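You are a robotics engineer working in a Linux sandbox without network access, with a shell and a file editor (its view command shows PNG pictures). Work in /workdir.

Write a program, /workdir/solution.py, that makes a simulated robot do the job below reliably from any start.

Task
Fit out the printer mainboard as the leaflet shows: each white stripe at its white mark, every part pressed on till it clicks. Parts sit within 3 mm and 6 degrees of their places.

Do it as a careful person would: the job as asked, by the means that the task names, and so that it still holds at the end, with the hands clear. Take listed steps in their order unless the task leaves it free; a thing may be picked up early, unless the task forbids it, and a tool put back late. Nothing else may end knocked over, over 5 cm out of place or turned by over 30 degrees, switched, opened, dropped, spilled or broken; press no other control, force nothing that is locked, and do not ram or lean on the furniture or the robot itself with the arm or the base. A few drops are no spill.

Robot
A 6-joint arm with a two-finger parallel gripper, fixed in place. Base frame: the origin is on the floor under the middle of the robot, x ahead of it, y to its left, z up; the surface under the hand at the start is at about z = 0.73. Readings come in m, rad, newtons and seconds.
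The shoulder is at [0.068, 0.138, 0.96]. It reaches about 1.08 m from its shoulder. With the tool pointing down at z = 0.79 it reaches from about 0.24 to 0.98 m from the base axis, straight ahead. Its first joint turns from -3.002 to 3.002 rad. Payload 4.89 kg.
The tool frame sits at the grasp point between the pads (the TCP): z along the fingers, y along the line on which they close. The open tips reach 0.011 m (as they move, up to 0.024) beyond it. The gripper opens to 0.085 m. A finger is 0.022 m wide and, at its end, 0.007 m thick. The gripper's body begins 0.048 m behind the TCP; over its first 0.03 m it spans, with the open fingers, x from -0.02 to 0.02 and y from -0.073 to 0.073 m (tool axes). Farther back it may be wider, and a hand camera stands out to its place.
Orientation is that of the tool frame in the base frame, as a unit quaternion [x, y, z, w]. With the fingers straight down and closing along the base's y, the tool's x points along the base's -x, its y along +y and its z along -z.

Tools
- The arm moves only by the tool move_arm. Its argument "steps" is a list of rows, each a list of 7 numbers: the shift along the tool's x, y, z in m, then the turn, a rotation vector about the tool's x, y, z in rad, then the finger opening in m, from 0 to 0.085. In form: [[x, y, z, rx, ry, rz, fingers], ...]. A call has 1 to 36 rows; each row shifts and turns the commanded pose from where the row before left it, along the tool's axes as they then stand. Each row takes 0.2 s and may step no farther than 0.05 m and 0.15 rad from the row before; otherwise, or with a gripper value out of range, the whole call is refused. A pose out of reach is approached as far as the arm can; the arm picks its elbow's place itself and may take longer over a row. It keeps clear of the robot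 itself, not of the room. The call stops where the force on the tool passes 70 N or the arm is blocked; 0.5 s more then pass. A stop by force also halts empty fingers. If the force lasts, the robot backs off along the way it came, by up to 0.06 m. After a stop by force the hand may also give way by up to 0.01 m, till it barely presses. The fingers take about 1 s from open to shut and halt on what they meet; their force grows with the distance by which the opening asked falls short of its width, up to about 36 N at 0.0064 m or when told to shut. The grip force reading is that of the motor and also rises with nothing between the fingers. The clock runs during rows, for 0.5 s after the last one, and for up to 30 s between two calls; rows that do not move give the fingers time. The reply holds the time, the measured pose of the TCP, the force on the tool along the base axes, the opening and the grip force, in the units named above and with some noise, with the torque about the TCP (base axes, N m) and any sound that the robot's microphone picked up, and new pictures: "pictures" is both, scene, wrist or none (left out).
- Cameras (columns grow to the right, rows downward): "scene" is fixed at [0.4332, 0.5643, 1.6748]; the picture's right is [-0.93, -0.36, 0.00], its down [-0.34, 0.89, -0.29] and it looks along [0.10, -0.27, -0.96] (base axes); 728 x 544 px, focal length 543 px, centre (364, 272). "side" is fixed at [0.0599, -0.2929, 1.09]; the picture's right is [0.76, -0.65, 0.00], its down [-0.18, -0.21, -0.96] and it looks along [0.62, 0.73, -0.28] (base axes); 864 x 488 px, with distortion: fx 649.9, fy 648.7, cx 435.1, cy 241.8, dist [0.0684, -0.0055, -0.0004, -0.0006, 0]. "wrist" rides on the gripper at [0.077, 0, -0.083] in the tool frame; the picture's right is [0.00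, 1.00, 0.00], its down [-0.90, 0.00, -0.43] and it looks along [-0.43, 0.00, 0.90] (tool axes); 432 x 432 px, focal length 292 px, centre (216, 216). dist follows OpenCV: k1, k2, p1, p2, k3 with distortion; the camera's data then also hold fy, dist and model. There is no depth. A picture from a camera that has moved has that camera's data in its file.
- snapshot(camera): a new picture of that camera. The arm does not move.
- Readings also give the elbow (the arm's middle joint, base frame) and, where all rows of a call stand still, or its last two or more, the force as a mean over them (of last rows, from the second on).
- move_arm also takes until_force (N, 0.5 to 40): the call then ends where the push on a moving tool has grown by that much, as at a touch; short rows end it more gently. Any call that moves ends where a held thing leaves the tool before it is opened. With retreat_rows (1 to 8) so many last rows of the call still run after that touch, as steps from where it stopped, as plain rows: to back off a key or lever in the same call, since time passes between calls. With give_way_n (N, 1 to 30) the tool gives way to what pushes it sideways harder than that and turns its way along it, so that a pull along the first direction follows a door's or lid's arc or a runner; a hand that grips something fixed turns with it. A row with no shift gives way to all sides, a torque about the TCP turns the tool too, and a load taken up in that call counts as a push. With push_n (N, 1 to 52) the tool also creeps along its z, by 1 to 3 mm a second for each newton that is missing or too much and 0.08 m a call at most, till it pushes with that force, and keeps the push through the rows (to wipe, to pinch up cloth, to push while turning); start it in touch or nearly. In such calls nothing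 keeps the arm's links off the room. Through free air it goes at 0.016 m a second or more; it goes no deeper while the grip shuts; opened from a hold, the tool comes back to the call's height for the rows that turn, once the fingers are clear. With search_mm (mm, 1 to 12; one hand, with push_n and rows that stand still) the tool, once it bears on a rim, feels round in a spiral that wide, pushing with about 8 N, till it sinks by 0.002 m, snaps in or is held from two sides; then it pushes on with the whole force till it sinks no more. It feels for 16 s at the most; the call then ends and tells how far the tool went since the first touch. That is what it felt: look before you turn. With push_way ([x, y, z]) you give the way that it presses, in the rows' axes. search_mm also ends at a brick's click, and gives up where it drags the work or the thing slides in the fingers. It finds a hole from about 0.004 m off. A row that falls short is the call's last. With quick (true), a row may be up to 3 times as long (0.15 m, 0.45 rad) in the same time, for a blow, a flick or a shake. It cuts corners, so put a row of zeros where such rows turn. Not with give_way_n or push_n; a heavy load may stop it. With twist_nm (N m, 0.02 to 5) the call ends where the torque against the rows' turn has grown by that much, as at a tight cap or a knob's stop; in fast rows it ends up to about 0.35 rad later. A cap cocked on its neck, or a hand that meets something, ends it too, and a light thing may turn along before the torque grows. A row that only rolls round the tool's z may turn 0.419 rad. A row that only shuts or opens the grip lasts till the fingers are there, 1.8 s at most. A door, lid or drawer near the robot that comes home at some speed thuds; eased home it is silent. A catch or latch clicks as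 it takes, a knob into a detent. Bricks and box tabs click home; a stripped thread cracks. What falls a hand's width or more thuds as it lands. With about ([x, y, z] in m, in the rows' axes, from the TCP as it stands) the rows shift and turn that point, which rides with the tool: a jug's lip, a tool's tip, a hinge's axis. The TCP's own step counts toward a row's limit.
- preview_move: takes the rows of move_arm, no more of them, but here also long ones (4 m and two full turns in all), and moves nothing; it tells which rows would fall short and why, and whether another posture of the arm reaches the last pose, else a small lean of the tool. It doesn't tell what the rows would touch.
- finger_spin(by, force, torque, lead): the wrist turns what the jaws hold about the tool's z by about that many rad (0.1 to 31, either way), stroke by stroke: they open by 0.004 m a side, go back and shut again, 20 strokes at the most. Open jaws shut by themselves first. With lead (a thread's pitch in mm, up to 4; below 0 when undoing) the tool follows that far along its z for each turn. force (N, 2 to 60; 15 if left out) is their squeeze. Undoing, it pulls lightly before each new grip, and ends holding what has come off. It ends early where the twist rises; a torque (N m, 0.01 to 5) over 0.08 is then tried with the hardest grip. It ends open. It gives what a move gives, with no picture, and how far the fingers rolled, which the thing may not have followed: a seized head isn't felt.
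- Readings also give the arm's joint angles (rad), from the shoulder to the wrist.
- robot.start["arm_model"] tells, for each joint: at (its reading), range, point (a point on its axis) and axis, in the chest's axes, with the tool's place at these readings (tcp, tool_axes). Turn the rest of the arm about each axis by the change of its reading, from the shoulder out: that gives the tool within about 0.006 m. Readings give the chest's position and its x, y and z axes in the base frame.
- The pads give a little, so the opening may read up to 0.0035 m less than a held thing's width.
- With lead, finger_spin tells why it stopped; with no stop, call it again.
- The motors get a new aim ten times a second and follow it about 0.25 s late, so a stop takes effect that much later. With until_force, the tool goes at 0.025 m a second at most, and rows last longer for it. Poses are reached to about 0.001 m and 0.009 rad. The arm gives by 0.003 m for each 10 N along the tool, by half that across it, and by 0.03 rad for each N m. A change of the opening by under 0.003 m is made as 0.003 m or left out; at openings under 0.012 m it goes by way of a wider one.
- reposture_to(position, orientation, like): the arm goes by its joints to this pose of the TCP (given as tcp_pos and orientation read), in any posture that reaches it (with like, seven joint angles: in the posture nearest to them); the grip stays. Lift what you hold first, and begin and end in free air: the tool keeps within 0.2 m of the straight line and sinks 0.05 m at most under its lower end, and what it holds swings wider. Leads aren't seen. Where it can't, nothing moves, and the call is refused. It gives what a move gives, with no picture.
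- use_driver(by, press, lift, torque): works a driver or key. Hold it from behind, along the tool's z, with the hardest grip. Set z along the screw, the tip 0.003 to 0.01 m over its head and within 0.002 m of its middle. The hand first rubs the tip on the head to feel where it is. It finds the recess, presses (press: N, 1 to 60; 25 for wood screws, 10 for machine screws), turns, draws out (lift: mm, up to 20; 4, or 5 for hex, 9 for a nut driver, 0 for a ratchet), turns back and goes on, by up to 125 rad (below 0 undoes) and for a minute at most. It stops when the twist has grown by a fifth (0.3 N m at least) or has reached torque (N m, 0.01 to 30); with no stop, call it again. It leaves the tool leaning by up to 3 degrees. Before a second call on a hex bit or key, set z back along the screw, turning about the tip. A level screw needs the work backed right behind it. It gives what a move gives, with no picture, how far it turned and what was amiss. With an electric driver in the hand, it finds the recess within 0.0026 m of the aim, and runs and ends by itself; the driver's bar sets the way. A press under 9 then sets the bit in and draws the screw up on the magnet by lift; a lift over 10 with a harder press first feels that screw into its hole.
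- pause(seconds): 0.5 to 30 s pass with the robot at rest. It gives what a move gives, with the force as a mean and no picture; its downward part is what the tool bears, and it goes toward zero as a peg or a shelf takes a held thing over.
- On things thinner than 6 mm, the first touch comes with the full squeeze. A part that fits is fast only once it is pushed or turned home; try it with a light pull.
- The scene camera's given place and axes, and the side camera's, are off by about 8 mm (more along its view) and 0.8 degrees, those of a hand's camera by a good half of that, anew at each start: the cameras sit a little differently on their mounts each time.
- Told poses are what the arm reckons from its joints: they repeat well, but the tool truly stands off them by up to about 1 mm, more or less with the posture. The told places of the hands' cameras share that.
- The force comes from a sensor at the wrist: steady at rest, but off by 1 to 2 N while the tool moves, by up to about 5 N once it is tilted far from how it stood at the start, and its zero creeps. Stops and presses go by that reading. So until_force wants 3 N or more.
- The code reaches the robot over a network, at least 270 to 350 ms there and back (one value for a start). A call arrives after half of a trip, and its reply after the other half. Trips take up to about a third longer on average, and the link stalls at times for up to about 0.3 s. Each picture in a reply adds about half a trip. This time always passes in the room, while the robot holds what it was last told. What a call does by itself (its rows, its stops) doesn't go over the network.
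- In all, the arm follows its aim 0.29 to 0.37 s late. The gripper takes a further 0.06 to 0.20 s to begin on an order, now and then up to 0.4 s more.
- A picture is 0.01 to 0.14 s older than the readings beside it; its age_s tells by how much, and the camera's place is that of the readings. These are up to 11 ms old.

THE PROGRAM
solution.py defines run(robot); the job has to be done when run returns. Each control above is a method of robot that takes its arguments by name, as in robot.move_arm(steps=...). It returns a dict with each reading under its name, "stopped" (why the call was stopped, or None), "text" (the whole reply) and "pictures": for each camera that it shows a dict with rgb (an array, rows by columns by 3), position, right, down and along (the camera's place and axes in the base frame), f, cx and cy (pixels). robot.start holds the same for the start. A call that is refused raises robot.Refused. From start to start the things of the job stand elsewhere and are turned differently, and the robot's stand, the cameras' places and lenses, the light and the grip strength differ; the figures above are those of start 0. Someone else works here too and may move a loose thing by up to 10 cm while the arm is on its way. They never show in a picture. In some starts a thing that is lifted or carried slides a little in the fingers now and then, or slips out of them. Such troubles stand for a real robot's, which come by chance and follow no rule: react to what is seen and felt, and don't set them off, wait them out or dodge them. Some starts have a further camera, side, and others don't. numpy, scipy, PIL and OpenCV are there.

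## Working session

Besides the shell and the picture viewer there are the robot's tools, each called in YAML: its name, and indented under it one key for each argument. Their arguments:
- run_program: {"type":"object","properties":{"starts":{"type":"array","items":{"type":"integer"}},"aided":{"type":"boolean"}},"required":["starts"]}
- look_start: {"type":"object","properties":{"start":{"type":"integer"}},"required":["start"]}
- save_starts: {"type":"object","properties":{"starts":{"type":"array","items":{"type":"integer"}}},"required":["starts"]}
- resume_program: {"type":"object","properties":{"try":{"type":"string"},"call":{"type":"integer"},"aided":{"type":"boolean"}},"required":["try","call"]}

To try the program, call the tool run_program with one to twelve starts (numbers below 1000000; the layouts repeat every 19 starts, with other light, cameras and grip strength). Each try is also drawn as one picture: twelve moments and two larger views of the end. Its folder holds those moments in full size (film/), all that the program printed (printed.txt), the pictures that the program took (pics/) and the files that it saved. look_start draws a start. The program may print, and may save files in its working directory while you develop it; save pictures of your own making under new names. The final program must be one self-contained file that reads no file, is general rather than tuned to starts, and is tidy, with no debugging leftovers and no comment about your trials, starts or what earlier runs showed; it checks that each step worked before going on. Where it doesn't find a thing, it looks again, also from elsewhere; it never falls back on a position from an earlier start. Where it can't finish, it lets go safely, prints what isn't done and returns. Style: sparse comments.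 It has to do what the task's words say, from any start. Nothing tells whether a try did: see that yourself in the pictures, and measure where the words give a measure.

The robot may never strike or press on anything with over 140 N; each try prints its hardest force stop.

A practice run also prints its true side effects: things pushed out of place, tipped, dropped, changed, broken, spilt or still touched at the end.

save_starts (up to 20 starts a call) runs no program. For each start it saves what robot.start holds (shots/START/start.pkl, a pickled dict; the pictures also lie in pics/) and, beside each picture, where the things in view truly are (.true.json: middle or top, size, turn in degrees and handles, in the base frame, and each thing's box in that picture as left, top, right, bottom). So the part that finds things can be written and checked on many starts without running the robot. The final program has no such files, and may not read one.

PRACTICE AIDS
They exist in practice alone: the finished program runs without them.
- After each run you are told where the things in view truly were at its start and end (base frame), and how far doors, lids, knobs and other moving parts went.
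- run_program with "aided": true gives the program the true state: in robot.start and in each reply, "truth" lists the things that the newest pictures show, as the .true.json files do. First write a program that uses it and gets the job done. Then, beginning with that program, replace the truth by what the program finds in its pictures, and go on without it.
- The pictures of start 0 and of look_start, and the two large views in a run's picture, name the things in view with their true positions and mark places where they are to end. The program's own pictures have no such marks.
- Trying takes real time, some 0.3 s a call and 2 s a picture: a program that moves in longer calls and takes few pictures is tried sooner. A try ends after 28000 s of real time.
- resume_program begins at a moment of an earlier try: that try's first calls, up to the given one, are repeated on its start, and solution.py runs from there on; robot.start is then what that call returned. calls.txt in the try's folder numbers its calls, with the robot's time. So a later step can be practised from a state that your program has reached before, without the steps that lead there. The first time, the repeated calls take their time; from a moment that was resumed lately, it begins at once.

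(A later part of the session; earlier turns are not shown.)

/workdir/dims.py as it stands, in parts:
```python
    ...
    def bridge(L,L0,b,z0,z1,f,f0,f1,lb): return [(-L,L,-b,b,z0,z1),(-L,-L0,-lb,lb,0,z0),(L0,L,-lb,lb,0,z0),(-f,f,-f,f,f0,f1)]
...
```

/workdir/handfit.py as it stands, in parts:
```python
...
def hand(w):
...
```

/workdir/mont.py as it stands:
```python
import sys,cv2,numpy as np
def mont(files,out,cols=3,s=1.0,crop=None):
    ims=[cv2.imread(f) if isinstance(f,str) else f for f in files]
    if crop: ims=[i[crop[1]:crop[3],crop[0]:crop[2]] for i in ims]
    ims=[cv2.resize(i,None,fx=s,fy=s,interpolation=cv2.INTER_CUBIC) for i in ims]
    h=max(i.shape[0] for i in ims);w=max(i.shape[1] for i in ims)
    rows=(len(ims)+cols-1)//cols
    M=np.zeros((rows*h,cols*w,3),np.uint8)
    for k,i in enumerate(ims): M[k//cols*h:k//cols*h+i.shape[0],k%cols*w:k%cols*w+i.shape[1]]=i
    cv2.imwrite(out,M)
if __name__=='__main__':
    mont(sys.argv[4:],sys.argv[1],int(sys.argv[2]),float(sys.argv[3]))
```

View /workdir/v/a.png

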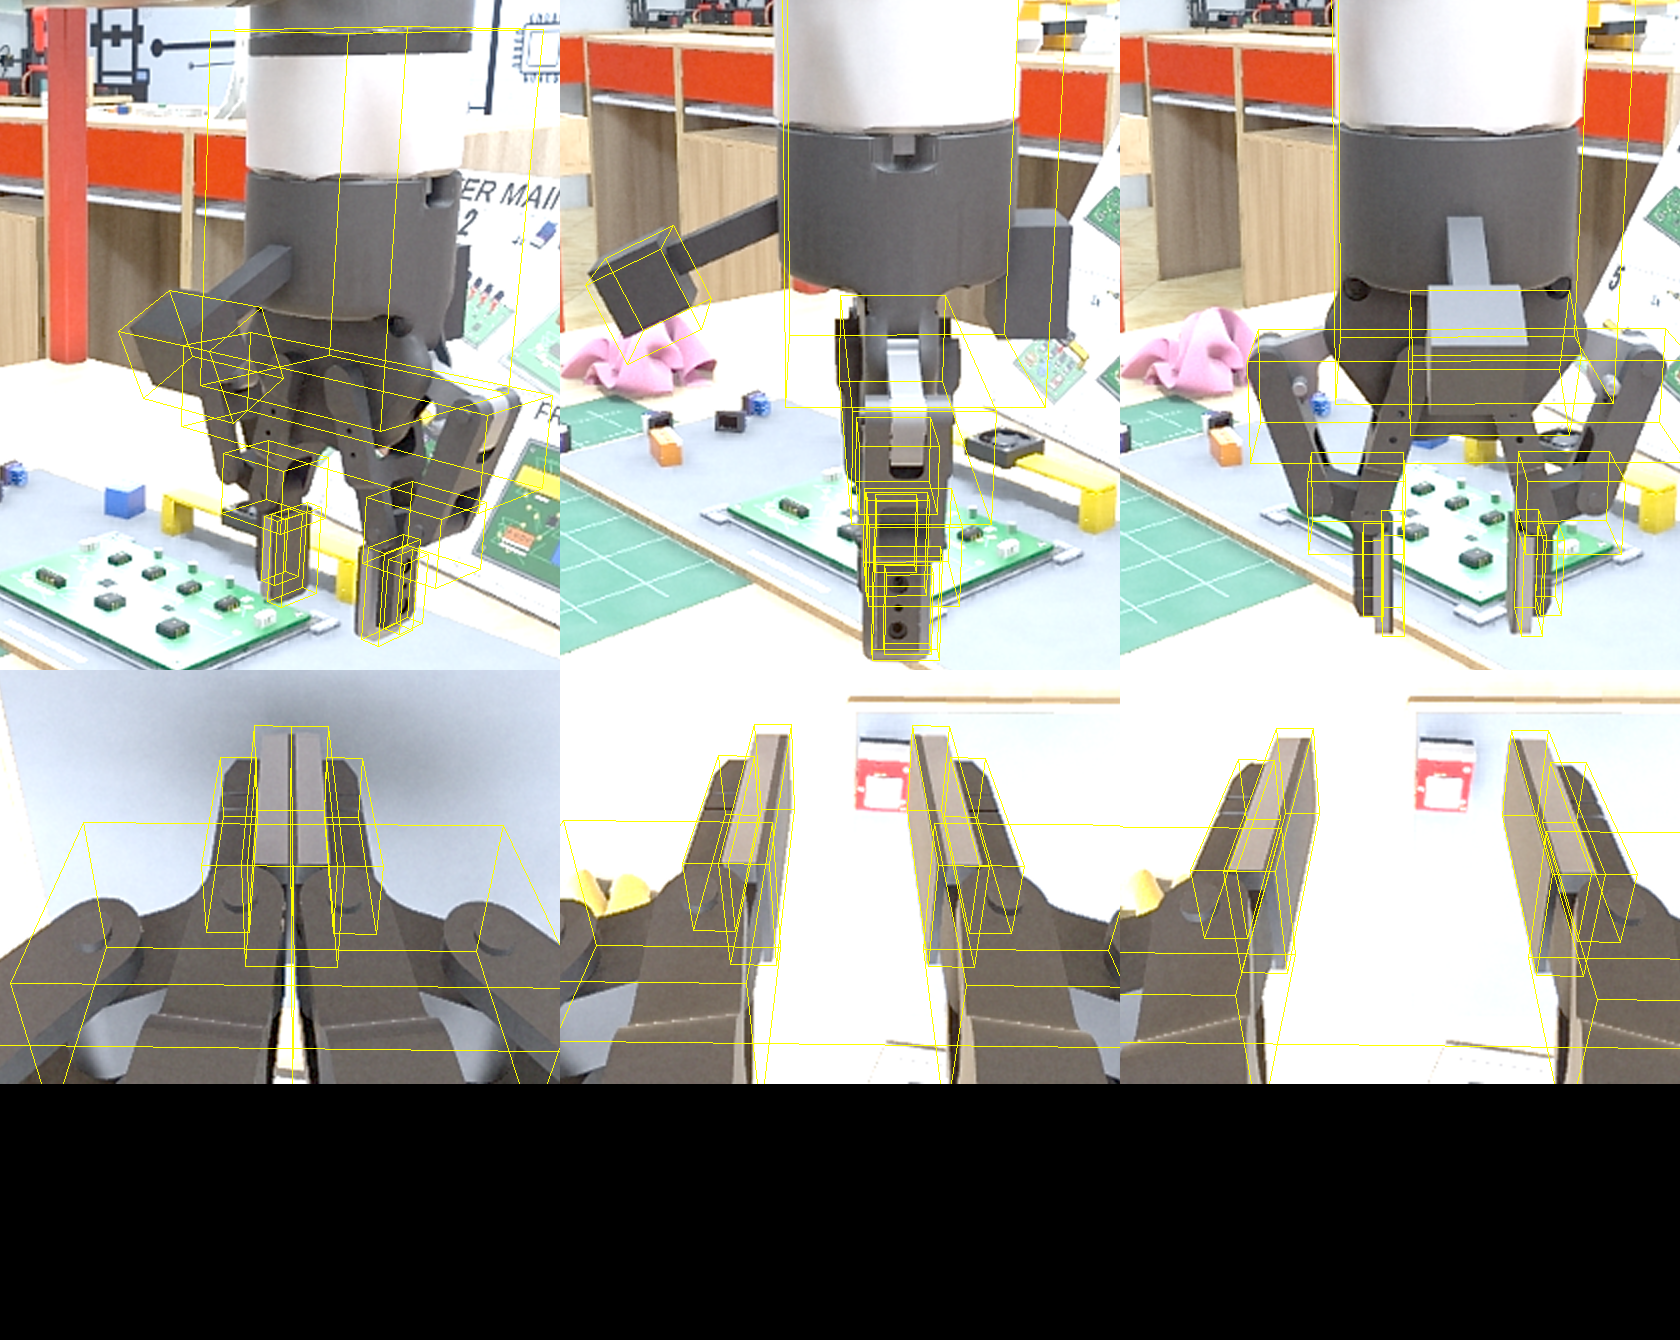

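```bash
mkdir -p /workdir/src; cd /workdir; cat > src/a_geom.py <<'E'
"""Fits out the printer mainboard: drivers, terminal block, radio, relay, then the fan bridge."""
import itertools
from functools import cached_property

import cv2
import numpy as np
from scipy.optimize import least_squares
from scipy.spatial import ConvexHull
from scipy.spatial.transform import Rotation

MM = 1e-3
X, Y, Z = np.eye(3)
SIGNS = np.array(list(itertools.product((-1, 1), repeat=3)))


class Trouble(Exception):
    """A step did not work out."""


# ---------------------------------------------------------------- geometry

def turn(rotvec):
    return Rotation.from_rotvec(rotvec).as_matrix()


def pose(rot=np.eye(3), pos=(0, 0, 0)):
    rot, pos = np.asarray(rot, float), np.asarray(pos, float)
    T = np.zeros(np.broadcast_shapes(rot.shape[:-2], pos.shape[:-1]) + (4, 4))
    T[..., :3, :3], T[..., :3, 3], T[..., 3, 3] = rot, pos, 1
    return T


def shift(pos):
    return pose(pos=pos)


def inv(T):
    return np.linalg.inv(T)


def apply(T, points):
    return np.asarray(points) @ T[:3, :3].T + T[:3, 3]


def unit(v):
    return v / np.maximum(np.linalg.norm(v, axis=-1, keepdims=True), 1e-12)


def norm(v):
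    return np.linalg.norm(v, axis=-1)


def angle_between(A, B):
    trace = (A[..., :3, :3] * B[..., :3, :3]).sum((-1, -2))
    return np.arccos(np.clip((trace - 1) / 2, -1, 1))


def swing(a, b):
    """Rotation vector of the shortest turn from direction a to direction b."""
    axis = np.cross(a, b)
    if norm(axis) < 1e-9:
        axis = np.cross(a, X if abs(a[0]) < 0.9 else Y) * 1e-9
    return unit(axis) * np.arctan2(norm(np.cross(a, b)), np.dot(a, b))


def nudged(T, step, centre):
    """T shifted by step[:3] and turned by step[3:] about its own point `centre`."""
    rot = turn(step[..., 3:]) @ T[..., :3, :3]
    return pose(rot, T[..., :3, 3] + step[..., :3] + (T[..., :3, :3] - rot) @ centre)


def sphere_points(n):
    z = 1 - (2 * np.arange(n) + 1) / n
    a = np.arange(n) * np.pi * (3 - 5 ** 0.5)
    return np.c_[np.sqrt(1 - z * z) * np.cos(a), np.sqrt(1 - z * z) * np.sin(a), z]


class Boxes:
    """A set of oriented boxes."""

    def __init__(self, frames=(), halves=()):
        self.frames = np.reshape(frames, (-1, 4, 4))
        self.halves = np.reshape(halves, (-1, 3))

    @classmethod
    def from_mm(cls, rows):
        """Rows of x0, x1, y0, y1, z0, z1."""
        ends = np.array([row[:6] for row in rows], float).reshape(-1, 3, 2) * MM
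        return cls(shift(ends.mean(2)), abs(ends[..., 1] - ends[..., 0]) / 2)

    def __add__(self, other):
        return Boxes(np.r_[self.frames, other.frames], np.r_[self.halves, other.halves])

    def __getitem__(self, which):
        return Boxes(self.frames[which], self.halves[which])

    def __len__(self):
        return len(self.halves)

    def at(self, T):
        return Boxes(T @ self.frames, self.halves)

    def grown(self, by):
        return Boxes(self.frames, self.halves + by)

    def corners(self):
        return (SIGNS * self.halves[:, None]) @ self.frames[:, :3, :3].transpose(0, 2, 1) + self.frames[:, None, :3, 3]

    def local(self, points):
        return np.einsum('nbi,bij->nbj', np.reshape(points, (-1, 1, 3)) - self.frames[:, :3, 3], self.frames[:, :3, :3])

    def distance(self, points):
        """Distance from each point to the nearest box."""
        return norm(np.maximum(abs(self.local(points)) - self.halves, 0)).min(1, initial=1.0)

    def cast(self, eye, points):
        """First box on each ray from the eye: its range (1 at the point) and its index (-1 for none)."""
        origin = self.local(eye)
        way = self.local(points) - origin
        way[abs(way) < 1e-12] = 1e-12
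        a, b = (-self.halves - origin) / way, (self.halves - origin) / way
        near, far = np.minimum(a, b).max(2), np.maximum(a, b).min(2)
        near[(near > far) | (far < 0)] = np.inf
        first = near.min(1)
        return first, np.where(np.isfinite(first), near.argmin(1), -1)

    def gaps(self, poses, others, limit=0.03):
        """Clearance to `others` (a lower bound, at most `limit`) of each of these boxes at each pose."""
        frames = np.reshape(poses, (-1, 1, 4, 4)) @ self.frames
        out = np.full(frames.shape[:2], limit)
        rough = norm(np.maximum(abs(others.local(frames[..., :3, 3])) - others.halves, 0))
        n, i, j = np.nonzero(rough.reshape(*out.shape, -1) < (norm(self.halves) + limit)[:, None])
        if len(n):
            rel = inv(others.frames)[j] @ frames[n, i]
            rot, mine, theirs = rel[:, :3, :3].transpose(0, 2, 1), self.halves[i], others.halves[j]
            crossed = np.cross(rot[:, :, None], np.eye(3)).reshape(-1, 9, 3)
            axes = unit(np.concatenate([np.broadcast_to(np.eye(3), rot.shape), rot, crossed], 1))
            apart = (abs(axes @ rel[:, :3, 3:]) - abs(axes) @ theirs[..., None]
                     - abs(axes @ rel[:, :3, :3]) @ mine[..., None])[..., 0]
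            np.minimum.at(out, (n, i), np.where(norm(axes) > 0.5, apart, -1).max(1))
        return out


E
cat > src/b_shapes.py <<'E'
# ---------------------------------------------------------------- shapes of the things (mm)

DIRECTIONS = sphere_points(300)


class Shape:
    """A thing made of boxes. Its origin is the middle of its underside; a stripe lies toward -y."""

    def __init__(self, name, looks, solids, grips=1, symmetric=False, grain=2.0):
        self.name, self.symmetric, self.grain = name, symmetric, grain * MM
        self.looks, self.colours = Boxes.from_mm(looks), np.array([row[6] for row in looks])
        self.solids, self.grips = Boxes.from_mm(solids), grips
        self.corners = self.solids.corners().reshape(-1, 3)
        self.centre = np.average(self.solids.frames[:, :3, 3], 0, self.solids.halves.prod(1))
        self.radius = norm(self.corners - self.centre).max()

    def middle(self, T):
        return apply(T, self.centre)

    @cached_property
    def skin(self):
        """Surface points, their colours, and the area that each shows toward each of DIRECTIONS."""
        points, normals, areas, colours = [], [], [], []
        for frame, half, colour in zip(self.looks.frames, self.looks.halves, self.colours):
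            for axis, side in itertools.product(range(3), (-1, 1)):
                counts = np.maximum(np.round(2 * half / self.grain), 1).astype(int)
                counts[axis] = 1
                grid = np.stack(np.meshgrid(*[(np.arange(n) + 0.5) / n * 2 - 1 for n in counts]), -1).reshape(-1, 3)
                grid[:, axis] = side
                points.append(apply(frame, grid * half))
                normals += [np.eye(3)[axis] * side] * len(grid)
                areas += [4 * half.prod() / half[axis] / len(grid)] * len(grid)
                colours += [colour] * len(grid)
        points, normals, areas, colours = np.vstack(points), np.array(normals), np.array(areas), np.array(colours)
        keep = (self.looks.distance(points + normals * 0.02 * MM) > 0) & (areas > 0.2 * self.grain ** 2)
        points, normals, areas, colours = points[keep], normals[keep], areas[keep], colours[keep]
        shown = np.maximum(DIRECTIONS @ normals.T, 0) * areas
        for row, way in zip(shown, DIRECTIONS):
            front = row > 0
            row[front] *= self.looks.cast(way * 10, points[front])[0] > 1 - 0.1 * MM / 10
        return points, np.array([SHADES.index(c) for c in colours]), shown.astype(np.float32)

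    @cached_property
    def edges(self):
        """Points along the edges of the boxes, with the edges' directions."""
        points, ways = [], []
        for frame, half in zip(self.looks.frames, self.looks.halves):
            for axis, a, b in itertools.product(range(3), (-1, 1), (-1, 1)):
                reach = half[axis] - 0.8 * MM
                if reach > 0:
                    for t in np.linspace(-reach, reach, 2 + int(3 * reach / self.grain)):
                        point = np.roll([0, a, b], axis) * half + np.eye(3)[axis] * t
                        points.append(apply(frame, point))
                        ways.append(np.eye(3)[axis])
        return np.array(points), np.array(ways)

    @cached_property
    def rests(self):
        """Poses in which it lies still on the plane z = 0, the upright one first."""
        hull = ConvexHull(self.corners)
        found = []
        for *normal, offset in sorted(np.unique(hull.equations.round(6), axis=0), key=lambda e: e[2]):
            T = pose(turn(swing(np.array(normal), -Z)), -offset * Z)
            T[:2, 3] -= self.middle(T)[:2]
            corners = apply(T, self.corners)
            foot = ConvexHull(corners[corners[:, 2] < 0.05 * MM, :2])
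            if foot.equations[:, 2].max() < -0.8 * MM and self.middle(T)[2] < 30 * MM + self.corners[:, 2].max() / 2:
                found.append(T)
        return found


def block(x, y, half_x, half_y, z0, z1, *colour):
    return (x - half_x, x + half_x, y - half_y, y + half_y, z0, z1, *colour)


DRIVER = Shape('stepper driver',
               looks=[block(0, 0, 8.5, 11.5, 0, 8.1, 'black'), block(0, 0, 8.5, 11.5, 8.1, 9.7, 'purple'),
                      block(0, 3, 6.4, 6.4, 9.7, 20.6, 'blue'), (-8.7, 8.7, -11.7, -7.9, 3.9, 10.5, 'white')],
               solids=[block(0, 0, 8.5, 11.5, 0, 9.7), block(0, 3, 6.4, 6.4, 9.7, 20.6)], grips=2)
SCREWS = (-12, -4, 4, 12)
TERMINAL = Shape('terminal block',
                 looks=[block(0, 0, 17, 8, 0, 19, 'orange'), (-17.2, 17.2, -8.4, -4.7, 15.6, 19.4, 'white'),
                        block(0, 0, 12, 3.5, -0.1, 0, 'hollow')]
                 + [block(x, 2, 2, 2, 19, 19.8, 'screw') for x in SCREWS]
                 + [block(x, -8, 2.5, 0.1, 8, 13, 'black') for x in SCREWS],
                 solids=[block(0, 0, 17, 8, 0, 19)])
RADIO = Shape('radio module',
              looks=[block(0, 0, 13, 18, 0, 10, 'black'), block(0, 0, 13, 18, 10, 11.6, 'red'),
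                     block(0, 4, 8, 8.5, 11.6, 14.6, 'metal'), (-13.2, 13.2, -18.4, -14.5, 5.2, 12.3, 'white')],
              solids=[block(0, 0, 13, 18, 0, 11.6), block(0, 4, 8, 8.5, 11.6, 14.6)], grain=2.5)
RELAY = Shape('bed relay',
              looks=[block(0, 0, 11, 13, 0, 23, 'blue'), block(0, 0, 6, 5.5, 23, 23.1, 'print'),
                     block(0, 0, 7, 8, -0.1, 0, 'hollow')],
              solids=[block(0, 0, 11, 13, 0, 23)], symmetric=True, grain=2.5)
BRIDGE_BOXES = [block(0, 0, 20, 20, 28, 41, 'black')] + [
    box for side in (-1, 1) for box in (block(side * 54.75, 0, 34.75, 11, 29, 32, 'yellow'),
                                        block(side * 83, 0, 6.5, 11, 0, 29, 'yellow'))]
BRIDGE = Shape('fan bridge', looks=BRIDGE_BOXES, solids=BRIDGE_BOXES, symmetric=True, grain=4.5)

# The leaflet's steps in their order, with each part's place on the mainboard.
PLACES = [(DRIVER, x, 26.9) for x in (-51, -17, 17, 51)] + [
    (TERMINAL, -55, -32.1), (RADIO, 55, -26.1), (RELAY, 0, -28.1), (BRIDGE, 0, 27)]
HEADER_HEIGHT = 6 * MM
HEADERS = [block(x, 26.9, 4.3, 7.3, 0, 5.7, 'black') for x in (-51, -17, 17, 51)] + [
    block(-55, -32.1, 12, 3.5, 0, 5.7, 'black'), block(55, -26.1, 7, 8, 0, 5.7, 'black'),
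    block(0, -28.1, 7, 8, 0, 5.7, 'black'), block(-83, 27, 3.3, 7.3, 0, 5.7, 'white'), block(83, 27, 3.3, 7.3, 0, 5.7, 'white')]
MARKS = [block(x, 12, 8.5, 2, 0, 0.2, 'white') for x in (-51, -17, 17, 51)] + [
    block(-55, -44.1, 17, 2, 0, 0.2, 'white'), block(55, -47.1, 13, 2, 0, 0.2, 'white')]
CAPACITORS = [block(x, 54.5, 3.3, 3.3, 0, 8) for x in (-40, -5, 29, 64)]
CHIPS = [block(-28, -5, 6.5, 6, 0, 2), block(28, -3, 5, 3.5, 0, 2)]
BRACKETS = [block(a * 94, b * 62, 12, 12, -8, -0.5) for a in (-1, 1) for b in (-1, 1)]
MAINBOARD = Shape('mainboard', looks=[block(0, 0, 93, 60, -0.2, 0, 'green')] + HEADERS + MARKS,
                  solids=[block(0, 0, 98, 65, -8, 0)] + HEADERS + CAPACITORS + CHIPS + BRACKETS, grain=3.5)
# What it stands on, in the mainboard's frame.
SPARES_TOP, TABLE_TOP = -8 * MM, -17 * MM
SPARES = Boxes.from_mm([block(0, 22, 280, 120, -40, SPARES_TOP / MM)])
TABLE = Boxes.from_mm([block(0, 0, 2000, 2000, -200, TABLE_TOP / MM)])


# ---------------------------------------------------------------- the hand (tool frame)

OPEN = 0.085
CAMERA = pose(np.array([[0, -0.9027, -0.4303], [1, 0, 0], [0, -0.4303, 0.9027]]), (0.077, 0, -0.0826))
DOWN = np.diag([-1.0, 1.0, -1.0])
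PAD_HALF_WIDTH, PAD_LENGTH = 11 * MM, 37 * MM


def tip(opening):
    """How far the fingertips reach beyond the TCP: they swing on parallel links."""
    return np.sqrt(0.0575 ** 2 - (opening / 2 - 0.0057) ** 2) - 0.033


def fingers(opening, closing_to=None):
    """The pads and their backs, swept over a range of openings."""
    narrow = opening if closing_to is None else closing_to
    inner, outer, end = narrow / 2 / MM, opening / 2 / MM, tip(narrow) / MM
    return Boxes.from_mm([(-x, x, side * inner, side * (outer + y), end - 38, end - z)
                          for side in (-1, 1) for x, y, z in ((11, 7.5, 0), (7.5, 13.5, 6))])


def hand_body(opening):
    half, end = opening / 2 / MM, tip(opening) / MM
    knuckles = [(-19, 19, side * half, side * (half + 33), -50, end - 37) for side in (-1, 1)]
    return (Boxes.from_mm(knuckles + [(-20, 20, -73, 73, -80, -44), (-39, 39, -42, 42, -200, -72),
                                      (-60, -38, -20, 20, -118, -72), (38, 80, -6, 6, -122, -92)])
            + Boxes.from_mm([(-15, 15, -15, 15, -28, 1)]).at(CAMERA))


E
cat > src/c_vision.py <<'E'
# ---------------------------------------------------------------- pictures

SHADES = ('black', 'white', 'blue', 'purple', 'orange', 'red', 'yellow', 'green', 'metal', 'screw', 'print', 'hollow')
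NO_SHARP_EDGE = ('screw', 'print', 'hollow')


def ramp(value, low, high):
    return np.clip((value - low) / (high - low), 0, 1)


class Lens:
    """What is learnt about a camera during the job: its error on its mount and its colour cast."""

    def __init__(self):
        self.error, self.cast = np.eye(4), np.ones(3, np.float32)


class View:
    def __init__(self, picture, lens, opening=None):
        self.rgb, self.lens, self.opening = picture['rgb'].astype(np.float32), lens, opening
        axes = np.array([picture['right'], picture['down'], picture['along']]).T
        self.told = pose(Rotation.from_matrix(axes).as_matrix(), picture['position'])
        self.f, self.mid = picture['f'], np.array([picture['cx'], picture['cy']]) - 0.5
        self.size = np.array(self.rgb.shape[1::-1])
        self.tool = self.told @ inv(CAMERA)
        self.hand = Boxes()
        if opening is not None:
            self.hand = (fingers(opening) + hand_body(opening)[:3]).at(self.tool)

    @property
    def T(self):
        return self.told @ self.lens.error

    def project(self, points):
        q = apply(inv(self.T), points)
        return q[..., :2] / np.maximum(q[..., 2:], 0.005) * self.f + self.mid

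    def rays(self, pixels):
        flat = (np.asarray(pixels) - self.mid) / self.f
        return np.concatenate([flat, np.ones_like(flat[..., :1])], -1) @ self.T[:3, :3].T

    def on_plane(self, pixels, z):
        rays = self.rays(pixels)
        return self.T[:3, 3] + rays * (z - self.T[2, 3]) / np.minimum(rays[..., 2:], -1e-3)

    def pixel_area(self, point):
        """Area that a pixel covers at that point, across the ray."""
        q = apply(inv(self.T), point)
        return q[2] ** 3 / norm(q) / self.f ** 2

    def mask(self, boxes):
        out = np.zeros(self.rgb.shape[:2], np.uint8)
        for corners in boxes.corners():
            if apply(inv(self.T), corners)[:, 2].max() > 0.01:
                cv2.fillConvexPoly(out, cv2.convexHull(self.project(corners).round().astype(np.int32)), 1)
        return out > 0

    @cached_property
    def hidden(self):
        return self.mask(self.hand.grown(1.5 * MM))

    def sees(self, point, radius=0.0):
        pixels = self.project(point + radius * np.array([X, -X, Y, -Y])).round().astype(int)
        return bool(((pixels >= 0) & (pixels < self.size)).all() and not self.hidden[pixels[:, 1], pixels[:, 0]].any())

    @cached_property
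    def colour(self):
        """How far each pixel has each colour, from 0 to 1."""
        smooth = cv2.GaussianBlur(self.rgb / self.lens.cast, (0, 0), 0.8)
        hue, sat, val = cv2.split(cv2.cvtColor(smooth + 3, cv2.COLOR_RGB2HSV))
        plain = (sat < 0.15) & (val > 45) & (val < 200) & ~self.hidden
        level = val / (np.median(val[plain]) if plain.sum() > 3000 else 100)

        def tinted(low, high, least):
            off = abs((hue - (low + high) / 2 + 180) % 360 - 180) - (high - low) / 2
            return ramp(off, 5, -3) * ramp(sat, least - 0.08, least + 0.08) * ramp(val, 14, 26)

        c = dict(blue=tinted(195, 238, 0.4), purple=tinted(245, 300, 0.35), orange=tinted(14, 34, 0.74),
                 red=tinted(345, 368, 0.55), yellow=tinted(42, 62, 0.72), green=tinted(110, 155, 0.62),
                 pink=tinted(305, 345, 0.35))
        grey = ramp(sat, 0.42, 0.26)
        c['black'] = np.maximum(ramp(level, 0.74, 0.52) * grey, ramp(val, 30, 16))
        c['white'] = ramp(level, 1.1, 1.45) * ramp(sat, 0.32, 0.2)
        c['metal'] = grey * (1 - c['black'])
        c['screw'] = ramp(sat, 0.7, 0.45)
        c['print'] = cv2.dilate(ramp(sat, 0.62, 0.4) * ramp(level, 1.0, 1.3), np.ones((5, 5)))
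        c['hollow'] = ramp(val / cv2.dilate(val * (sat > 0.6), np.ones((25, 25))).clip(1), 0.55, 0.3)
        return c

    def evidence(self, blur, held):
        """For each shade, how much each pixel speaks for it (positive) or against it."""
        store = self.__dict__.setdefault('_evidence', {})
        if (blur, held) not in store:
            c = self.colour
            e = {name: 2 * c[name] - 1 for name in SHADES}
            e['white'] = 2 * c['white'] + 0.8 * c['metal'] - 1
            e['purple'] = 2 * np.maximum(c['purple'], 0.7 * np.maximum(c['black'], c['blue'])) - 1
            e['blue'] = 2 * np.maximum(c['blue'], 0.35 * c['black']) - 1
            e['metal'] = 1.5 * c['metal'] + 0.6 * c['black'] - 1
            e['hollow'] = np.maximum(2.2 * c['hollow'], 1.3 * np.maximum(c['orange'], c['blue'])) - 1
            e['print'] = 1.6 * c['print'] - 1 + 0.8 * np.maximum(c['blue'], cv2.blur(c['blue'], (9, 9)))
            maps = []
            for name in SHADES:
                layer = e[name].astype(np.float32)
                if name == 'black' or not held:
                    layer[self.hidden] = 0
                maps.append(np.pad(cv2.GaussianBlur(layer, (0, 0), blur), 1))
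            store[blur, held] = np.array(maps)
        return store[blur, held]


def agreement(shape, poses, views, blur=0.7, held=False):
    """How well the pictures show the shape at each pose: the evidence summed over its pixels, and their number."""
    points, shades, shown = shape.skin
    poses = np.reshape(poses, (-1, 4, 4))
    total, area = np.zeros(len(poses)), np.zeros(len(poses))
    for view in views:
        maps = view.evidence(blur, held)
        rel = (inv(view.T) @ poses).astype(np.float32)
        middle = rel[:, :3, :3] @ shape.centre + rel[:, :3, 3]
        facing = (-np.einsum('nij,ni->nj', rel[:, :3, :3], middle) @ DIRECTIONS.T).argmax(1)
        scale = view.f ** 2 * norm(middle) / np.maximum(middle[:, 2], 0.02) ** 3
        for part in np.array_split(np.arange(len(poses)), 1 + len(poses) * len(points) // 300000):
            q = rel[part, :3, :3] @ points.T.astype(np.float32) + rel[part, :3, 3:]
            zoom = np.float32(view.f) / np.maximum(q[:, 2], 0.005)
            u, v = [np.clip(q[:, k] * zoom + np.float32(view.mid[k] + 1.5), 0, view.size[k] + 1).astype(np.int32) for k in (0, 1)]
            seen, weights = maps[shades, v, u], shown[facing[part]]
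            total[part] += (seen * weights).sum(1) * scale[part]
            area[part] += ((seen != 0) * weights).sum(1) * scale[part]
    return total, area


def match(shape, T, views, held=False):
    total, area = agreement(shape, T, views, held=held)
    return total[0] / max(area[0], 1.0)


def climb(shape, poses, views, spread, rounds, blur, tries=24, held=False, axes=np.eye(3)):
    """Random local search from several poses at once; spread holds three shifts and three turns along `axes`."""
    rng = np.random.default_rng(0)
    poses = np.reshape(poses, (-1, 4, 4))
    for k in range(rounds):
        steps = rng.normal(size=(len(poses), tries, 6)) * spread * 0.3 ** (k / rounds)
        steps *= rng.random(steps.shape) < 0.6
        steps[:, 0] = 0
        trial = nudged(poses[:, None], steps @ np.kron(np.eye(2), axes.T), shape.centre)
        scores = agreement(shape, trial, views, blur, held)[0].reshape(len(poses), -1)
        poses = trial[np.arange(len(poses)), scores.argmax(1)]
    return poses, scores.max(1)


def distinct(shape, poses, scores, count, apart):
    """The best poses that differ from each other by a turn of `apart` or by their place."""
    order, kept = np.argsort(-scores), []
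    twin = pose(turn(np.pi * Z))
    middles = poses[:, :3, :3] @ shape.centre + poses[:, :3, 3]
    while len(order) and len(kept) < count:
        best = order[0]
        kept.append(best)
        off = angle_between(poses[order], poses[best])
        if shape.symmetric:
            off = np.minimum(off, angle_between(poses[order], poses[best] @ twin))
        order = order[(off > apart) | (norm(middles[order] - middles[best]) > 0.5 * shape.radius)]
    return poses[kept], scores[kept]


def find_edges(shape, T, view, reach, cover=Boxes()):
    """Pairs the shape's visible colour edges with the nearest such edges in the picture."""
    points, ways = shape.edges
    world, ways = apply(T, points), ways @ T[:3, :3].T
    eye, boxes = view.T[:3, 3], shape.looks.at(T)
    pixels, ranges = view.project(world), norm(world - eye)
    along = view.project(world + ways * 0.1 * MM) - pixels
    keep = (norm(along) > 0.03 * MM * view.f / ranges) & ((pixels > 5) & (pixels < view.size - 6)).all(1)
    keep[keep] = (1 - (boxes + view.hand + cover).cast(eye, world[keep])[0]) * ranges[keep] < 0.1 * MM
    points, world, pixels, along, ranges = points[keep], world[keep], pixels[keep], unit(along[keep]), ranges[keep]
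    across = along[:, ::-1] * (1, -1)

    names = np.r_[shape.colours, ['black'] * len(view.hand), ['cover'] * len(cover), ['']]
    sides = [names[(boxes + view.hand + cover).cast(eye, eye + view.rays(pixels + across * d))[1]] for d in (-1.2, -0.1, 0.1, 1.2)]
    keep = (sides[0] == sides[1]) & (sides[2] == sides[3]) & (sides[0] != sides[3])
    keep &= ~np.isin(sides[0], NO_SHARP_EDGE + ('cover',)) & ~np.isin(sides[3], NO_SHARP_EDGE + ('cover',))
    points, pixels, along, across = points[keep], pixels[keep], along[keep], across[keep]
    if not len(points):
        return points, pixels, across, np.zeros(0)

    offsets = np.arange(-reach - 1, reach + 1.01, 0.25)

    def profile(image, extra):
        at = pixels[:, None] + across[:, None] * (offsets + extra)[:, None]
        return sum(cv2.remap(image, (at + along[:, None] * k).astype(np.float32), None, cv2.INTER_LINEAR) for k in (-1, 0, 1)) / 3

    before, after = profile(view.rgb, -0.75), profile(view.rgb, 0.75)
    step = norm(after - before)
    fits = np.zeros(step.shape)
    for name in set(shape.colours) - set(NO_SHARP_EDGE):
        sign = (sides[3][keep] == name) * 1.0 - (sides[0][keep] == name)
        fits += sign[:, None] * (profile(view.colour[name], 1.5) - profile(view.colour[name], -1.5))
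    merit = step / (norm(after + before) / 2 + 60) * (0.1 + fits.clip(0, 1)) * np.exp(-0.5 * (offsets / reach) ** 2)
    pick = np.where(abs(offsets) <= reach, merit, -1).argmax(1)
    rows = np.arange(len(pick))
    window = step * (abs(offsets - offsets[pick, None]) <= 1)
    peak = np.maximum(window - 0.75 * window.max(1, keepdims=True), 1e-9)
    found = (peak * offsets).sum(1) / peak.sum(1)
    weight = ramp(step[rows, pick], 6, 25) * (0.2 + 0.8 * ramp(fits[rows, pick], 0, 0.4))
    return points, pixels + across * found[:, None], across, weight


def fit_edges(shape, T, views, leeway=None, axes=np.eye(3), prior=None, reaches=(3, 2.5, 2, 1.5, 1.5), cover=Boxes()):
    """Refines a pose on edges. Returns it with the share of the edges that the pictures bear out."""
    prior = T if prior is None else prior
    leeway = np.array((0.01,) * 3 + (0.3,) * 3 if leeway is None else leeway)
    stiffness = np.kron(np.eye(2), axes.T) / leeway[:, None]
    support = 0.0
    for reach in reaches:
        pairs = [find_edges(shape, T, view, reach, cover) for view in views]
        if sum(len(pair[0]) for pair in pairs) < 10:
            return T, 0.0
        for _ in range(3):
            rows, misses, weights = [], [], []
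            for view, (points, pixels, across, weight) in zip(views, pairs):
                world = apply(T, points)
                q = apply(inv(view.T), world)
                slope = np.c_[across, -(across * q[:, :2]).sum(1) / q[:, 2]] * view.f / q[:, 2:] @ view.T[:3, :3].T
                rows.append(np.c_[slope, np.cross(world - shape.middle(T), slope)])
                misses.append(((pixels - view.project(world)) * across).sum(1))
                weights.append(weight)
            rows, misses, weights = np.vstack(rows), np.concatenate(misses), np.concatenate(weights)
            trust = np.sqrt(weights / (1 + (misses / (0.3 * reach)) ** 2))
            back = np.r_[shape.middle(prior) - shape.middle(T), Rotation.from_matrix(prior[:3, :3] @ T[:3, :3].T).as_rotvec()]
            step = np.linalg.lstsq(np.r_[rows * trust[:, None], stiffness], np.r_[misses * trust, stiffness @ back], rcond=None)[0]
            T = nudged(T, step, shape.centre)
        support = np.mean(weights * np.exp(-(misses / 0.9) ** 2))
    return T, support


ORIENTATIONS = np.array([turn(np.pi * Z * k / 9) @ turn(swing(up, Z)) for up in sphere_points(110) for k in range(18)])


def search(shape, near, views, cover=Boxes()):
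    """Finds a part in any pose near a point. Returns its pose, how well it matches, and its lead over other poses."""
    lying = np.array([turn(np.pi * Z * k / 12) @ T[:3, :3] for T in shape.rests for k in range(24)])
    rots = np.r_[lying, ORIENTATIONS]
    poses = pose(rots, near - rots @ shape.centre)
    spread = np.r_[[3 * MM] * 3, [3 * MM / shape.radius] * 3]
    coarse = max(2, round(2 * MM / views[0].pixel_area(near) ** 0.5))
    poses, _ = distinct(shape, poses, agreement(shape, poses, views, coarse)[0], 40, 0.3)
    poses, _ = climb(shape, np.r_[poses, pose(lying, near - lying @ shape.centre)], views, spread * (1.5, 1.5, 1.5, 0, 0, 0.5), 2, coarse, 12)
    poses, _ = distinct(shape, poses, agreement(shape, poses, views, coarse)[0], 36, 0.3)
    poses, scores = climb(shape, poses, views, spread, 6, coarse / 2)
    poses, _ = distinct(shape, poses, scores, 12, 0.5)
    poses, scores = climb(shape, poses, views, spread / 2, 8, 0.7)
    poses, _ = distinct(shape, poses, scores, 6, 0.3)
    fitted = [fit_edges(shape, T, views, cover=cover) for T in poses]
    poses = np.array([T for T, _ in fitted])
    total, area = agreement(shape, poses, views)
    scores = total / area.max(initial=1.0) + 0.3 * np.array([support for _, support in fitted])
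    poses, scores = distinct(shape, poses, scores, 2, 0.5)
    return poses[0], scores[0], scores[0] - scores[1] if len(scores) > 1 else 1.0


def fit_board(T, view, spread=6 * MM):
    """The mainboard's pose in one picture, from a guess that may be some mm off."""
    spread = np.array([spread, spread, spread / 2, 0, 0, spread * 4])
    poses, _ = climb(MAINBOARD, [T] * 4, [view], spread, 6, 4, 40)
    poses, scores = climb(MAINBOARD, poses, [view], spread / 3, 6, 1.5, 30)
    return fit_edges(MAINBOARD, poses[scores.argmax()], [view], (0.01, 0.01, 0.01, 0.02, 0.02, 0.1))


def calibrate(lens, board, views):
    """Solves for the camera's mount error and the level mainboard's pose; views are pairs of view and board fit."""
    pairs = [find_edges(MAINBOARD, T, view, 1.5) for view, T in views]
    board = nudged(board, np.r_[0, 0, 0, swing(board[:3, 2], Z)], np.zeros(3))

    def unpack(x):
        lens.error = pose(turn(x[3:6]), x[:3])
        return nudged(board, np.r_[x[6:9], 0, 0, x[9]], np.zeros(3))

    def misses(x):
        T = unpack(x)
        return np.concatenate([((view.project(apply(T, points)) - pixels) * across).sum(1) * np.sqrt(weight)
                               for (view, _), (points, pixels, across, weight) in zip(views, pairs)] + [x[:6] / 0.005])

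    best = least_squares(misses, np.zeros(10), loss='soft_l1', f_scale=0.5, x_scale=0.001)
    return unpack(best.x), np.median(abs(best.fun))


E
cat > build.py <<'E'
import glob,sys
parts=[open(f).read() for f in sorted(glob.glob('/workdir/src/[a-y]_*.py'))]
src=''.join(parts).rstrip()+'\n'
open('/workdir/sol.py','w').write(src)
if 'dev' in sys.argv: open('/workdir/solution.py','w').write(src+'\n\n'+open('/workdir/src/z_dev.py').read())
if 'final' in sys.argv: open('/workdir/solution.py','w').write(src)
E
python3 build.py; cat > t_calib.py <<'E'
import pickle,time,sys
from sol import *
np.set_printoptions(precision=4,suppress=True,linewidth=200)
for sh in (DRIVER,TERMINAL,RADIO,RELAY,BRIDGE,MAINBOARD):
    t=time.time(); print(sh.name,len(sh.skin[0]),len(sh.edges[0]),[np.round(T[2,:3],2).tolist() for T in sh.rests] if sh is not MAINBOARD else '',round(time.time()-t,2))
out={}
for s in (1,2,3,4,5,6,9,11,15,16):
    L=pickle.load(open(f'runs/004_start{s}/log.pkl','rb')); lens=Lens(); t=time.time()
    c=[x for n,r in L for x in r.get('truth',[]) if x['name']=='printer mainboard'][0]['centre']
    B=pose(turn(-np.pi/2*Z),c); V=[]; sup=[]
    v=View(dict(L)['first']['pictures']['wrist'],lens,OPEN)
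    m=v.mask(SPARES.at(B))&~v.mask(MAINBOARD.solids.at(B))&~v.hidden; g=np.median(v.rgb[m],0); lens.cast=g/g.mean()
    for n,r in L:
        if n=='board':
            v=View(r['pictures']['wrist'],lens,OPEN); T,su=fit_board(B,v); V.append((v,T)); sup.append((round(su,2),round(match(MAINBOARD,T,[v]),2)))
    B2,med=calibrate(lens,V[0][1],V)
    r=dict(L)['touch']; tz=View(r['pictures']['wrist'],lens,0).tool[2,3]-tip(0)
    print(s,g,(lens.error[:3,3]*1e3).round(1),((B2[:3,3]-c)*1e3).round(1),'touch',round((tz-B2[2,3])*1e3,2),round(med,2),np.array(sup).T.tolist(),round(time.time()-t,1))
    out[s]=(lens,B2)
pickle.dump(out,open('calib.pkl','wb'))
E
python3 t_calib.py
```

```text
stepper driver 511 476 [[0.0, 0.0, 1.0], [1.0, 0.0, 0.0], [-0.0, 1.0, 0.0], [0.0, -1.0, 0.0], [-1.0, 0.0, 0.0], [-0.0, 0.8, -0.6], [-0.0, 0.0, -1.0]] 0.08
terminal block 796 660 [[0.0, 0.0, 1.0], [1.0, 0.0, 0.0], [-0.0, 1.0, 0.0], [-0.0, -1.0, 0.0], [-1.0, 0.0, 0.0], [-0.0, 0.0, -1.0]] 0.27
radio module 567 520 [[0.0, 0.0, 1.0], [1.0, 0.0, 0.0], [-0.0, 1.0, 0.0], [-0.0, -1.0, 0.0], [-1.0, 0.0, 0.0], [-0.0, 0.0, -1.0]] 0.09
bed relay 528 312 [[0.0, 0.0, 1.0], [1.0, 0.0, 0.0], [-0.0, 1.0, 0.0], [-0.0, -1.0, 0.0], [-1.0, 0.0, 0.0], [-0.0, 0.0, -1.0]] 0.07
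fan bridge 822 596 [[0.0, 0.0, 1.0], [0.0, 0.95, 0.31], [-0.0, -0.95, 0.31], [-0.0, 0.0, -1.0]] 0.14
mainboard 3857 1400  1.82Traceback (most recent call last):
  File "/workdir/t_calib.py", line 15, in <module>
    v=View(r['pictures']['wrist'],lens,OPEN); T,su=fit_board(B,v); V.append((v,T)); sup.append((round(su,2),round(match(MAINBOARD,T,[v]),2)))
                                                   ~~~~~~~~~^^^^^
  File "/workdir/sol.py", line 556, in fit_board
    poses, _ = climb(MAINBOARD, [T] * 4, [view], spread, 6, 4, 40)
               ~~~~~^^^^^^^^^^^^^^^^^^^^^^^^^^^^^^^^^^^^^^^^^^^^^^
  File "/workdir/sol.py", line 437, in climb
    trial = nudged(poses[:, None], steps @ np.kron(np.eye(2), axes.T), shape.centre)
  File "/workdir/sol.py", line 68, in nudged
    rot = turn(step[..., 3:]) @ T[..., :3, :3]
          ~~~~^^^^^^^^^^^^^^^
  File "/workdir/sol.py", line 23, in turn
    return Rotation.from_rotvec(rotvec).as_matrix()
           ~~~~~~~~~~~~~~~~~~~~^^^^^^^^
  File "scipy/spatial/transform/_rotation.pyx", line 1280, in scipy.spatial.transform._rotation.Rotation.from_rotvec
ValueError: Expected `rot_vec` to have shape (3,) or (N, 3), got (4, 40, 3)
```

```bash
cd /workdir; python3 - <<'E'
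import re
s=open('src/a_geom.py').read()
s=s.replace("    return Rotation.from_rotvec(rotvec).as_matrix()","    return Rotation.from_rotvec(np.reshape(rotvec, (-1, 3))).as_matrix().reshape(np.shape(rotvec) + (3,))")
open('src/a_geom.py','w').write(s)
E
python3 build.py; python3 t_calib.py | tail -10
```

```text
1 [102. 113. 122.] [ 3.7 -0.1  3.7] [-0.6  0.8 -0.6] touch -7.36 0.24 [[0.69, 0.62, 0.73, 0.73, 0.65], [0.38, -0.38, 0.22, -0.13, -0.26]] 1.6
2 [125. 136. 144.] [-0.6 -0.4 -8.4] [-0.9  0.7 -0.4] touch -7.79 0.16 [[0.75, 0.69, 0.76, 0.78, 0.73], [0.36, -0.29, 0.13, -0.13, -0.13]] 1.5
3 [112. 124. 137.] [ 1.9 -1.5 -2. ] [-0.3  0.2 -0.3] touch -7.85 0.3 [[0.65, 0.6, 0.64, 0.64, 0.58], [0.28, -0.42, -0.02, -0.19, -0.27]] 1.5
4 [107. 114. 115.] [-2.1 -2.4  3.9] [-0.6 -0.8 -1.3] touch -7.46 0.21 [[0.75, 0.67, 0.73, 0.73, 0.65], [0.37, -0.29, 0.25, -0.07, -0.21]] 1.4
5 [122. 131. 138.] [ -1.8  -1.4 -10. ] [-0.9 -0.6 -0.5] touch -8.26 0.28 [[0.61, 0.56, 0.66, 0.63, 0.54], [0.21, -0.38, 0.1, -0.23, -0.44]] 1.5
6 [125. 134. 137.] [-6.2 -2.3  3.8] [ 0.4  0.3 -0.5] touch -7.97 0.26 [[0.66, 0.61, 0.65, 0.7, 0.61], [0.31, -0.33, 0.14, -0.13, -0.19]] 1.5
9 [135. 136. 133.] [-0.6 -2.9 -1.2] [ 0.9 -0.3 -0.8] touch -7.33 0.19 [[0.73, 0.46, 0.7, 0.75, 0.62], [0.28, -0.35, 0.02, -0.2, -0.47]] 1.4
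11 [103. 110. 116.] [ 3.7  2.1 -6.6] [-0.1  0.3 -0.1] touch -7.98 0.24 [[0.67, 0.6, 0.65, 0.7, 0.58], [0.27, -0.38, -0.13, -0.17, -0.45]] 1.5
15 [122. 127. 130.] [-4.6 -5.5  6. ] [-0.8 -1.  -1.2] touch -7.29 0.41 [[0.61, 0.19, 0.6, 0.64, 0.2], [0.24, -0.48, -0.14, -0.23, -0.53]] 1.5
16 [107. 115. 123.] [ 4.4 -1.4 -5.9] [ 0.6 -0.7 -0.5] touch -7.98 0.16 [[0.78, 0.69, 0.7, 0.78, 0.65], [0.42, -0.29, -0.23, -0.12, -0.33]] 1.6
```

```bash
cd /workdir; sed -i "s/green=tinted(110, 155, 0.62)/green=tinted(100, 160, 0.2)/" src/c_vision.py; python3 build.py; python3 t_calib.py | tail -10 | cut -c1-200; cat > dbg.py <<'E'
from sol import *
import sol
from mont import mont
def overlay(shape,T,v,s=3,half=55):
    im=cv2.resize(np.clip(v.rgb[...,::-1]*1.3,0,255).astype(np.uint8),None,fx=s,fy=s,interpolation=cv2.INTER_CUBIC)
    P,_=shape.edges; W=apply(T,P); eye=v.T[:3,3]
    k=(1-shape.looks.at(T).cast(eye,W)[0])*norm(W-eye)<1e-4
    for u in v.project(W[k]): cv2.circle(im,tuple(np.round(u*s+(s-1)/2).astype(int).tolist()),1,(0,255,255) if shape is not BRIDGE else (255,0,255),-1)
    c=np.clip(v.project(shape.middle(T)),half,v.size-half)
    x,y=((c-half)*s).astype(int)
    return im[y:y+2*half*s,x:x+2*half*s]
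SH={s.name:s for s in (DRIVER,TERMINAL,RADIO,RELAY,BRIDGE)}
def boxmid(sh,T): return apply(T,(sh.corners.max(0)+sh.corners.min(0))/2)
def tilt(T): return np.degrees(np.arccos(np.clip(T[2,2],-1,1)))
E
cat > t_parts.py <<'E'
import pickle,time,sys
from dbg import *
np.set_printoptions(precision=4,suppress=True,linewidth=200)
C=pickle.load(open('calib.pkl','rb')); fits=[]; ims=[]
rng=np.random.default_rng(1); n_ok=0
for s,(lens,B) in C.items():
    L=pickle.load(open(f'runs/004_start{s}/log.pkl','rb'))
    tb=[x for n,r in L for x in r.get('truth',[]) if x['name']=='printer mainboard'][0]['centre']; off=B[:3,3]-tb
    for name in dict.fromkeys(n for n,r in L if n[-1].isdigit()):
        R=[r for n,r in L if n==name]; w=name.split(); sh=SH[' '.join(w[:2])]; c=np.array(w[2:],float)
        tr=[x for x in R[0]['truth'] if x['name']==sh.name and norm(np.array(x['centre'])-c)<0.003]
        if not tr: continue
        V=[View(r['pictures']['wrist'],lens,OPEN) for r in R]; t=time.time()
        T,sc,lead=search(sh,c+off+rng.normal(size=3)*0.002+([0,0,0.008] if sh is BRIDGE and tr[0]['tilt']==0 else 0),V)
        e=(boxmid(sh,T)-c-off)*1e3; bad=norm(e)>1.5 or abs(tilt(T)-tr[0]['tilt'])>3 or sc<0.75 or lead<0.08
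        if bad:
            print(s,sh.name,e.round(1),'tilt',round(tilt(T),1),tr[0]['tilt'],'score %.2f lead %.2f t %.1f'%(sc,lead,time.time()-t))
            ims+=[overlay(sh,T,v,2,55) for v in V]
        else: n_ok+=1
        fits.append((s,name,T,sc,lead,e,tilt(T)-tr[0]['tilt']))
print(n_ok,len(fits)); pickle.dump(fits,open('fits.pkl','wb'))
if ims: mont(ims[:48],'v/a.png',8)
E
time python3 t_parts.py
```

```text
1 [102. 113. 122.] [ 3.8 -0.2  3.7] [-0.6  0.8 -0.6] touch -7.44 0.25 [[0.73, 0.74, 0.73, 0.8, 0.79], [0.85, 0.63, 0.84, 0.64, 0.81]] 1.7
2 [125. 136. 144.] [-0.6 -0.4 -8.4] [-0.9  0.7 -0.3] touch -7.85 0.18 [[0.78, 0.82, 0.79, 0.84, 0.88], [0.88, 0.68, 0.84, 0.63, 0.85]] 1.6
3 [112. 124. 137.] [ 1.8 -1.7 -1.7] [-0.3  0.2 -0.4] touch -7.73 0.35 [[0.7, 0.72, 0.67, 0.72, 0.75], [0.83, 0.63, 0.82, 0.62, 0.8]] 1.6
4 [107. 114. 115.] [-2.  -2.5  3.9] [-0.5 -0.8 -1.2] touch -7.52 0.23 [[0.72, 0.79, 0.73, 0.8, 0.78], [0.86, 0.67, 0.85, 0.64, 0.81]] 1.5
5 [122. 131. 138.] [-1.7 -1.2 -9.8] [-0.9 -0.5 -0.6] touch -8.2 0.3 [[0.7, 0.68, 0.66, 0.72, 0.74], [0.81, 0.63, 0.81, 0.62, 0.79]] 1.6
6 [125. 134. 137.] [-6.1 -2.2  3.8] [ 0.4  0.3 -0.5] touch -8.01 0.29 [[0.69, 0.74, 0.69, 0.77, 0.74], [0.84, 0.68, 0.82, 0.64, 0.8]] 1.6
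9 [135. 136. 133.] [-0.7 -3.2 -0.9] [ 0.9 -0.2 -0.8] touch -7.35 0.21 [[0.76, 0.81, 0.75, 0.84, 0.85], [0.86, 0.68, 0.84, 0.64, 0.83]] 1.6
11 [103. 110. 116.] [ 3.7  1.8 -6.6] [-0.1  0.3 -0.1] touch -7.98 0.27 [[0.73, 0.75, 0.71, 0.79, 0.8], [0.84, 0.65, 0.81, 0.64, 0.82]] 1.5
15 [122. 127. 130.] [-4.8 -4.7  6.7] [-0.3 -0.4 -0.8] touch -7.68 0.34 [[0.68, 0.73, 0.67, 0.74, 0.73], [0.83, 0.68, 0.82, 0.64, 0.78]] 1.6
16 [107. 115. 123.] [ 4.5 -1.9 -5.8] [ 0.6 -0.7 -0.5] touch -7.96 0.19 [[0.74, 0.84, 0.79, 0.87, 0.87], [0.88, 0.73, 0.85, 0.71, 0.85]] 1.6
1 terminal block [-0.3 -0.1 -0. ] tilt 25.3 26 score 0.54 lead 0.31 t 1.2
2 terminal block [-0.8 -0.4 -0.2] tilt 92.0 90 score 0.57 lead 0.14 t 0.9
3 radio module [-0.2  0.3  0.7] tilt 0.6 0 score 0.70 lead 0.49 t 0.7
3 terminal block [0.1 0.6 2. ] tilt 2.6 0 score 0.35 lead 0.40 t 0.9
3 stepper driver [-0.5 -0.1  0.6] tilt 179.4 180 score 0.85 lead 0.02 t 0.5
4 terminal block [ 0.1 -0.1  0.5] tilt 2.4 0 score 0.74 lead 0.41 t 0.8
4 stepper driver [-0.2 -6.2 -0.1] tilt 126.4 90 score 0.89 lead 0.06 t 0.5
5 radio module [0.2 0.1 0.3] tilt 1.2 0 score 0.75 lead 0.53 t 0.5
5 terminal block [ 0.  -0.3  0.8] tilt 1.2 0 score 0.71 lead 0.36 t 0.8
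6 radio module [-0.2  0.1  0.3] tilt 1.2 0 score 0.64 lead 0.47 t 0.6
6 terminal block [-0.1 -0.   0.9] tilt 0.9 0 score 0.48 lead 0.34 t 0.8
9 stepper driver [-0.9  0.7  1.3] tilt 90.0 90 score 1.09 lead 0.19 t 0.7
9 terminal block [-0.3  0.3  1.1] tilt 3.2 0 score 0.71 lead 0.52 t 0.8
15 radio module [0.1 0.3 0.2] tilt 1.6 0 score 0.68 lead 0.44 t 0.7
15 terminal block [ 0.2 -0.5  1.1] tilt 1.8 0 score 0.42 lead 0.27 t 0.9
16 radio module [0.1 0.2 0.1] tilt 1.2 0 score 0.73 lead 0.57 t 0.7
16 fan bridge [0.4 0.5 0.5] tilt 72.4 74 score 0.56 lead 0.70 t 0.8
16 terminal block [ 0.4 -0.   0.4] tilt 89.7 90 score 0.48 lead 0.11 t 0.8
60 78
real	0m51.648s
user	1m15.691s
sys	0m0.631s
```

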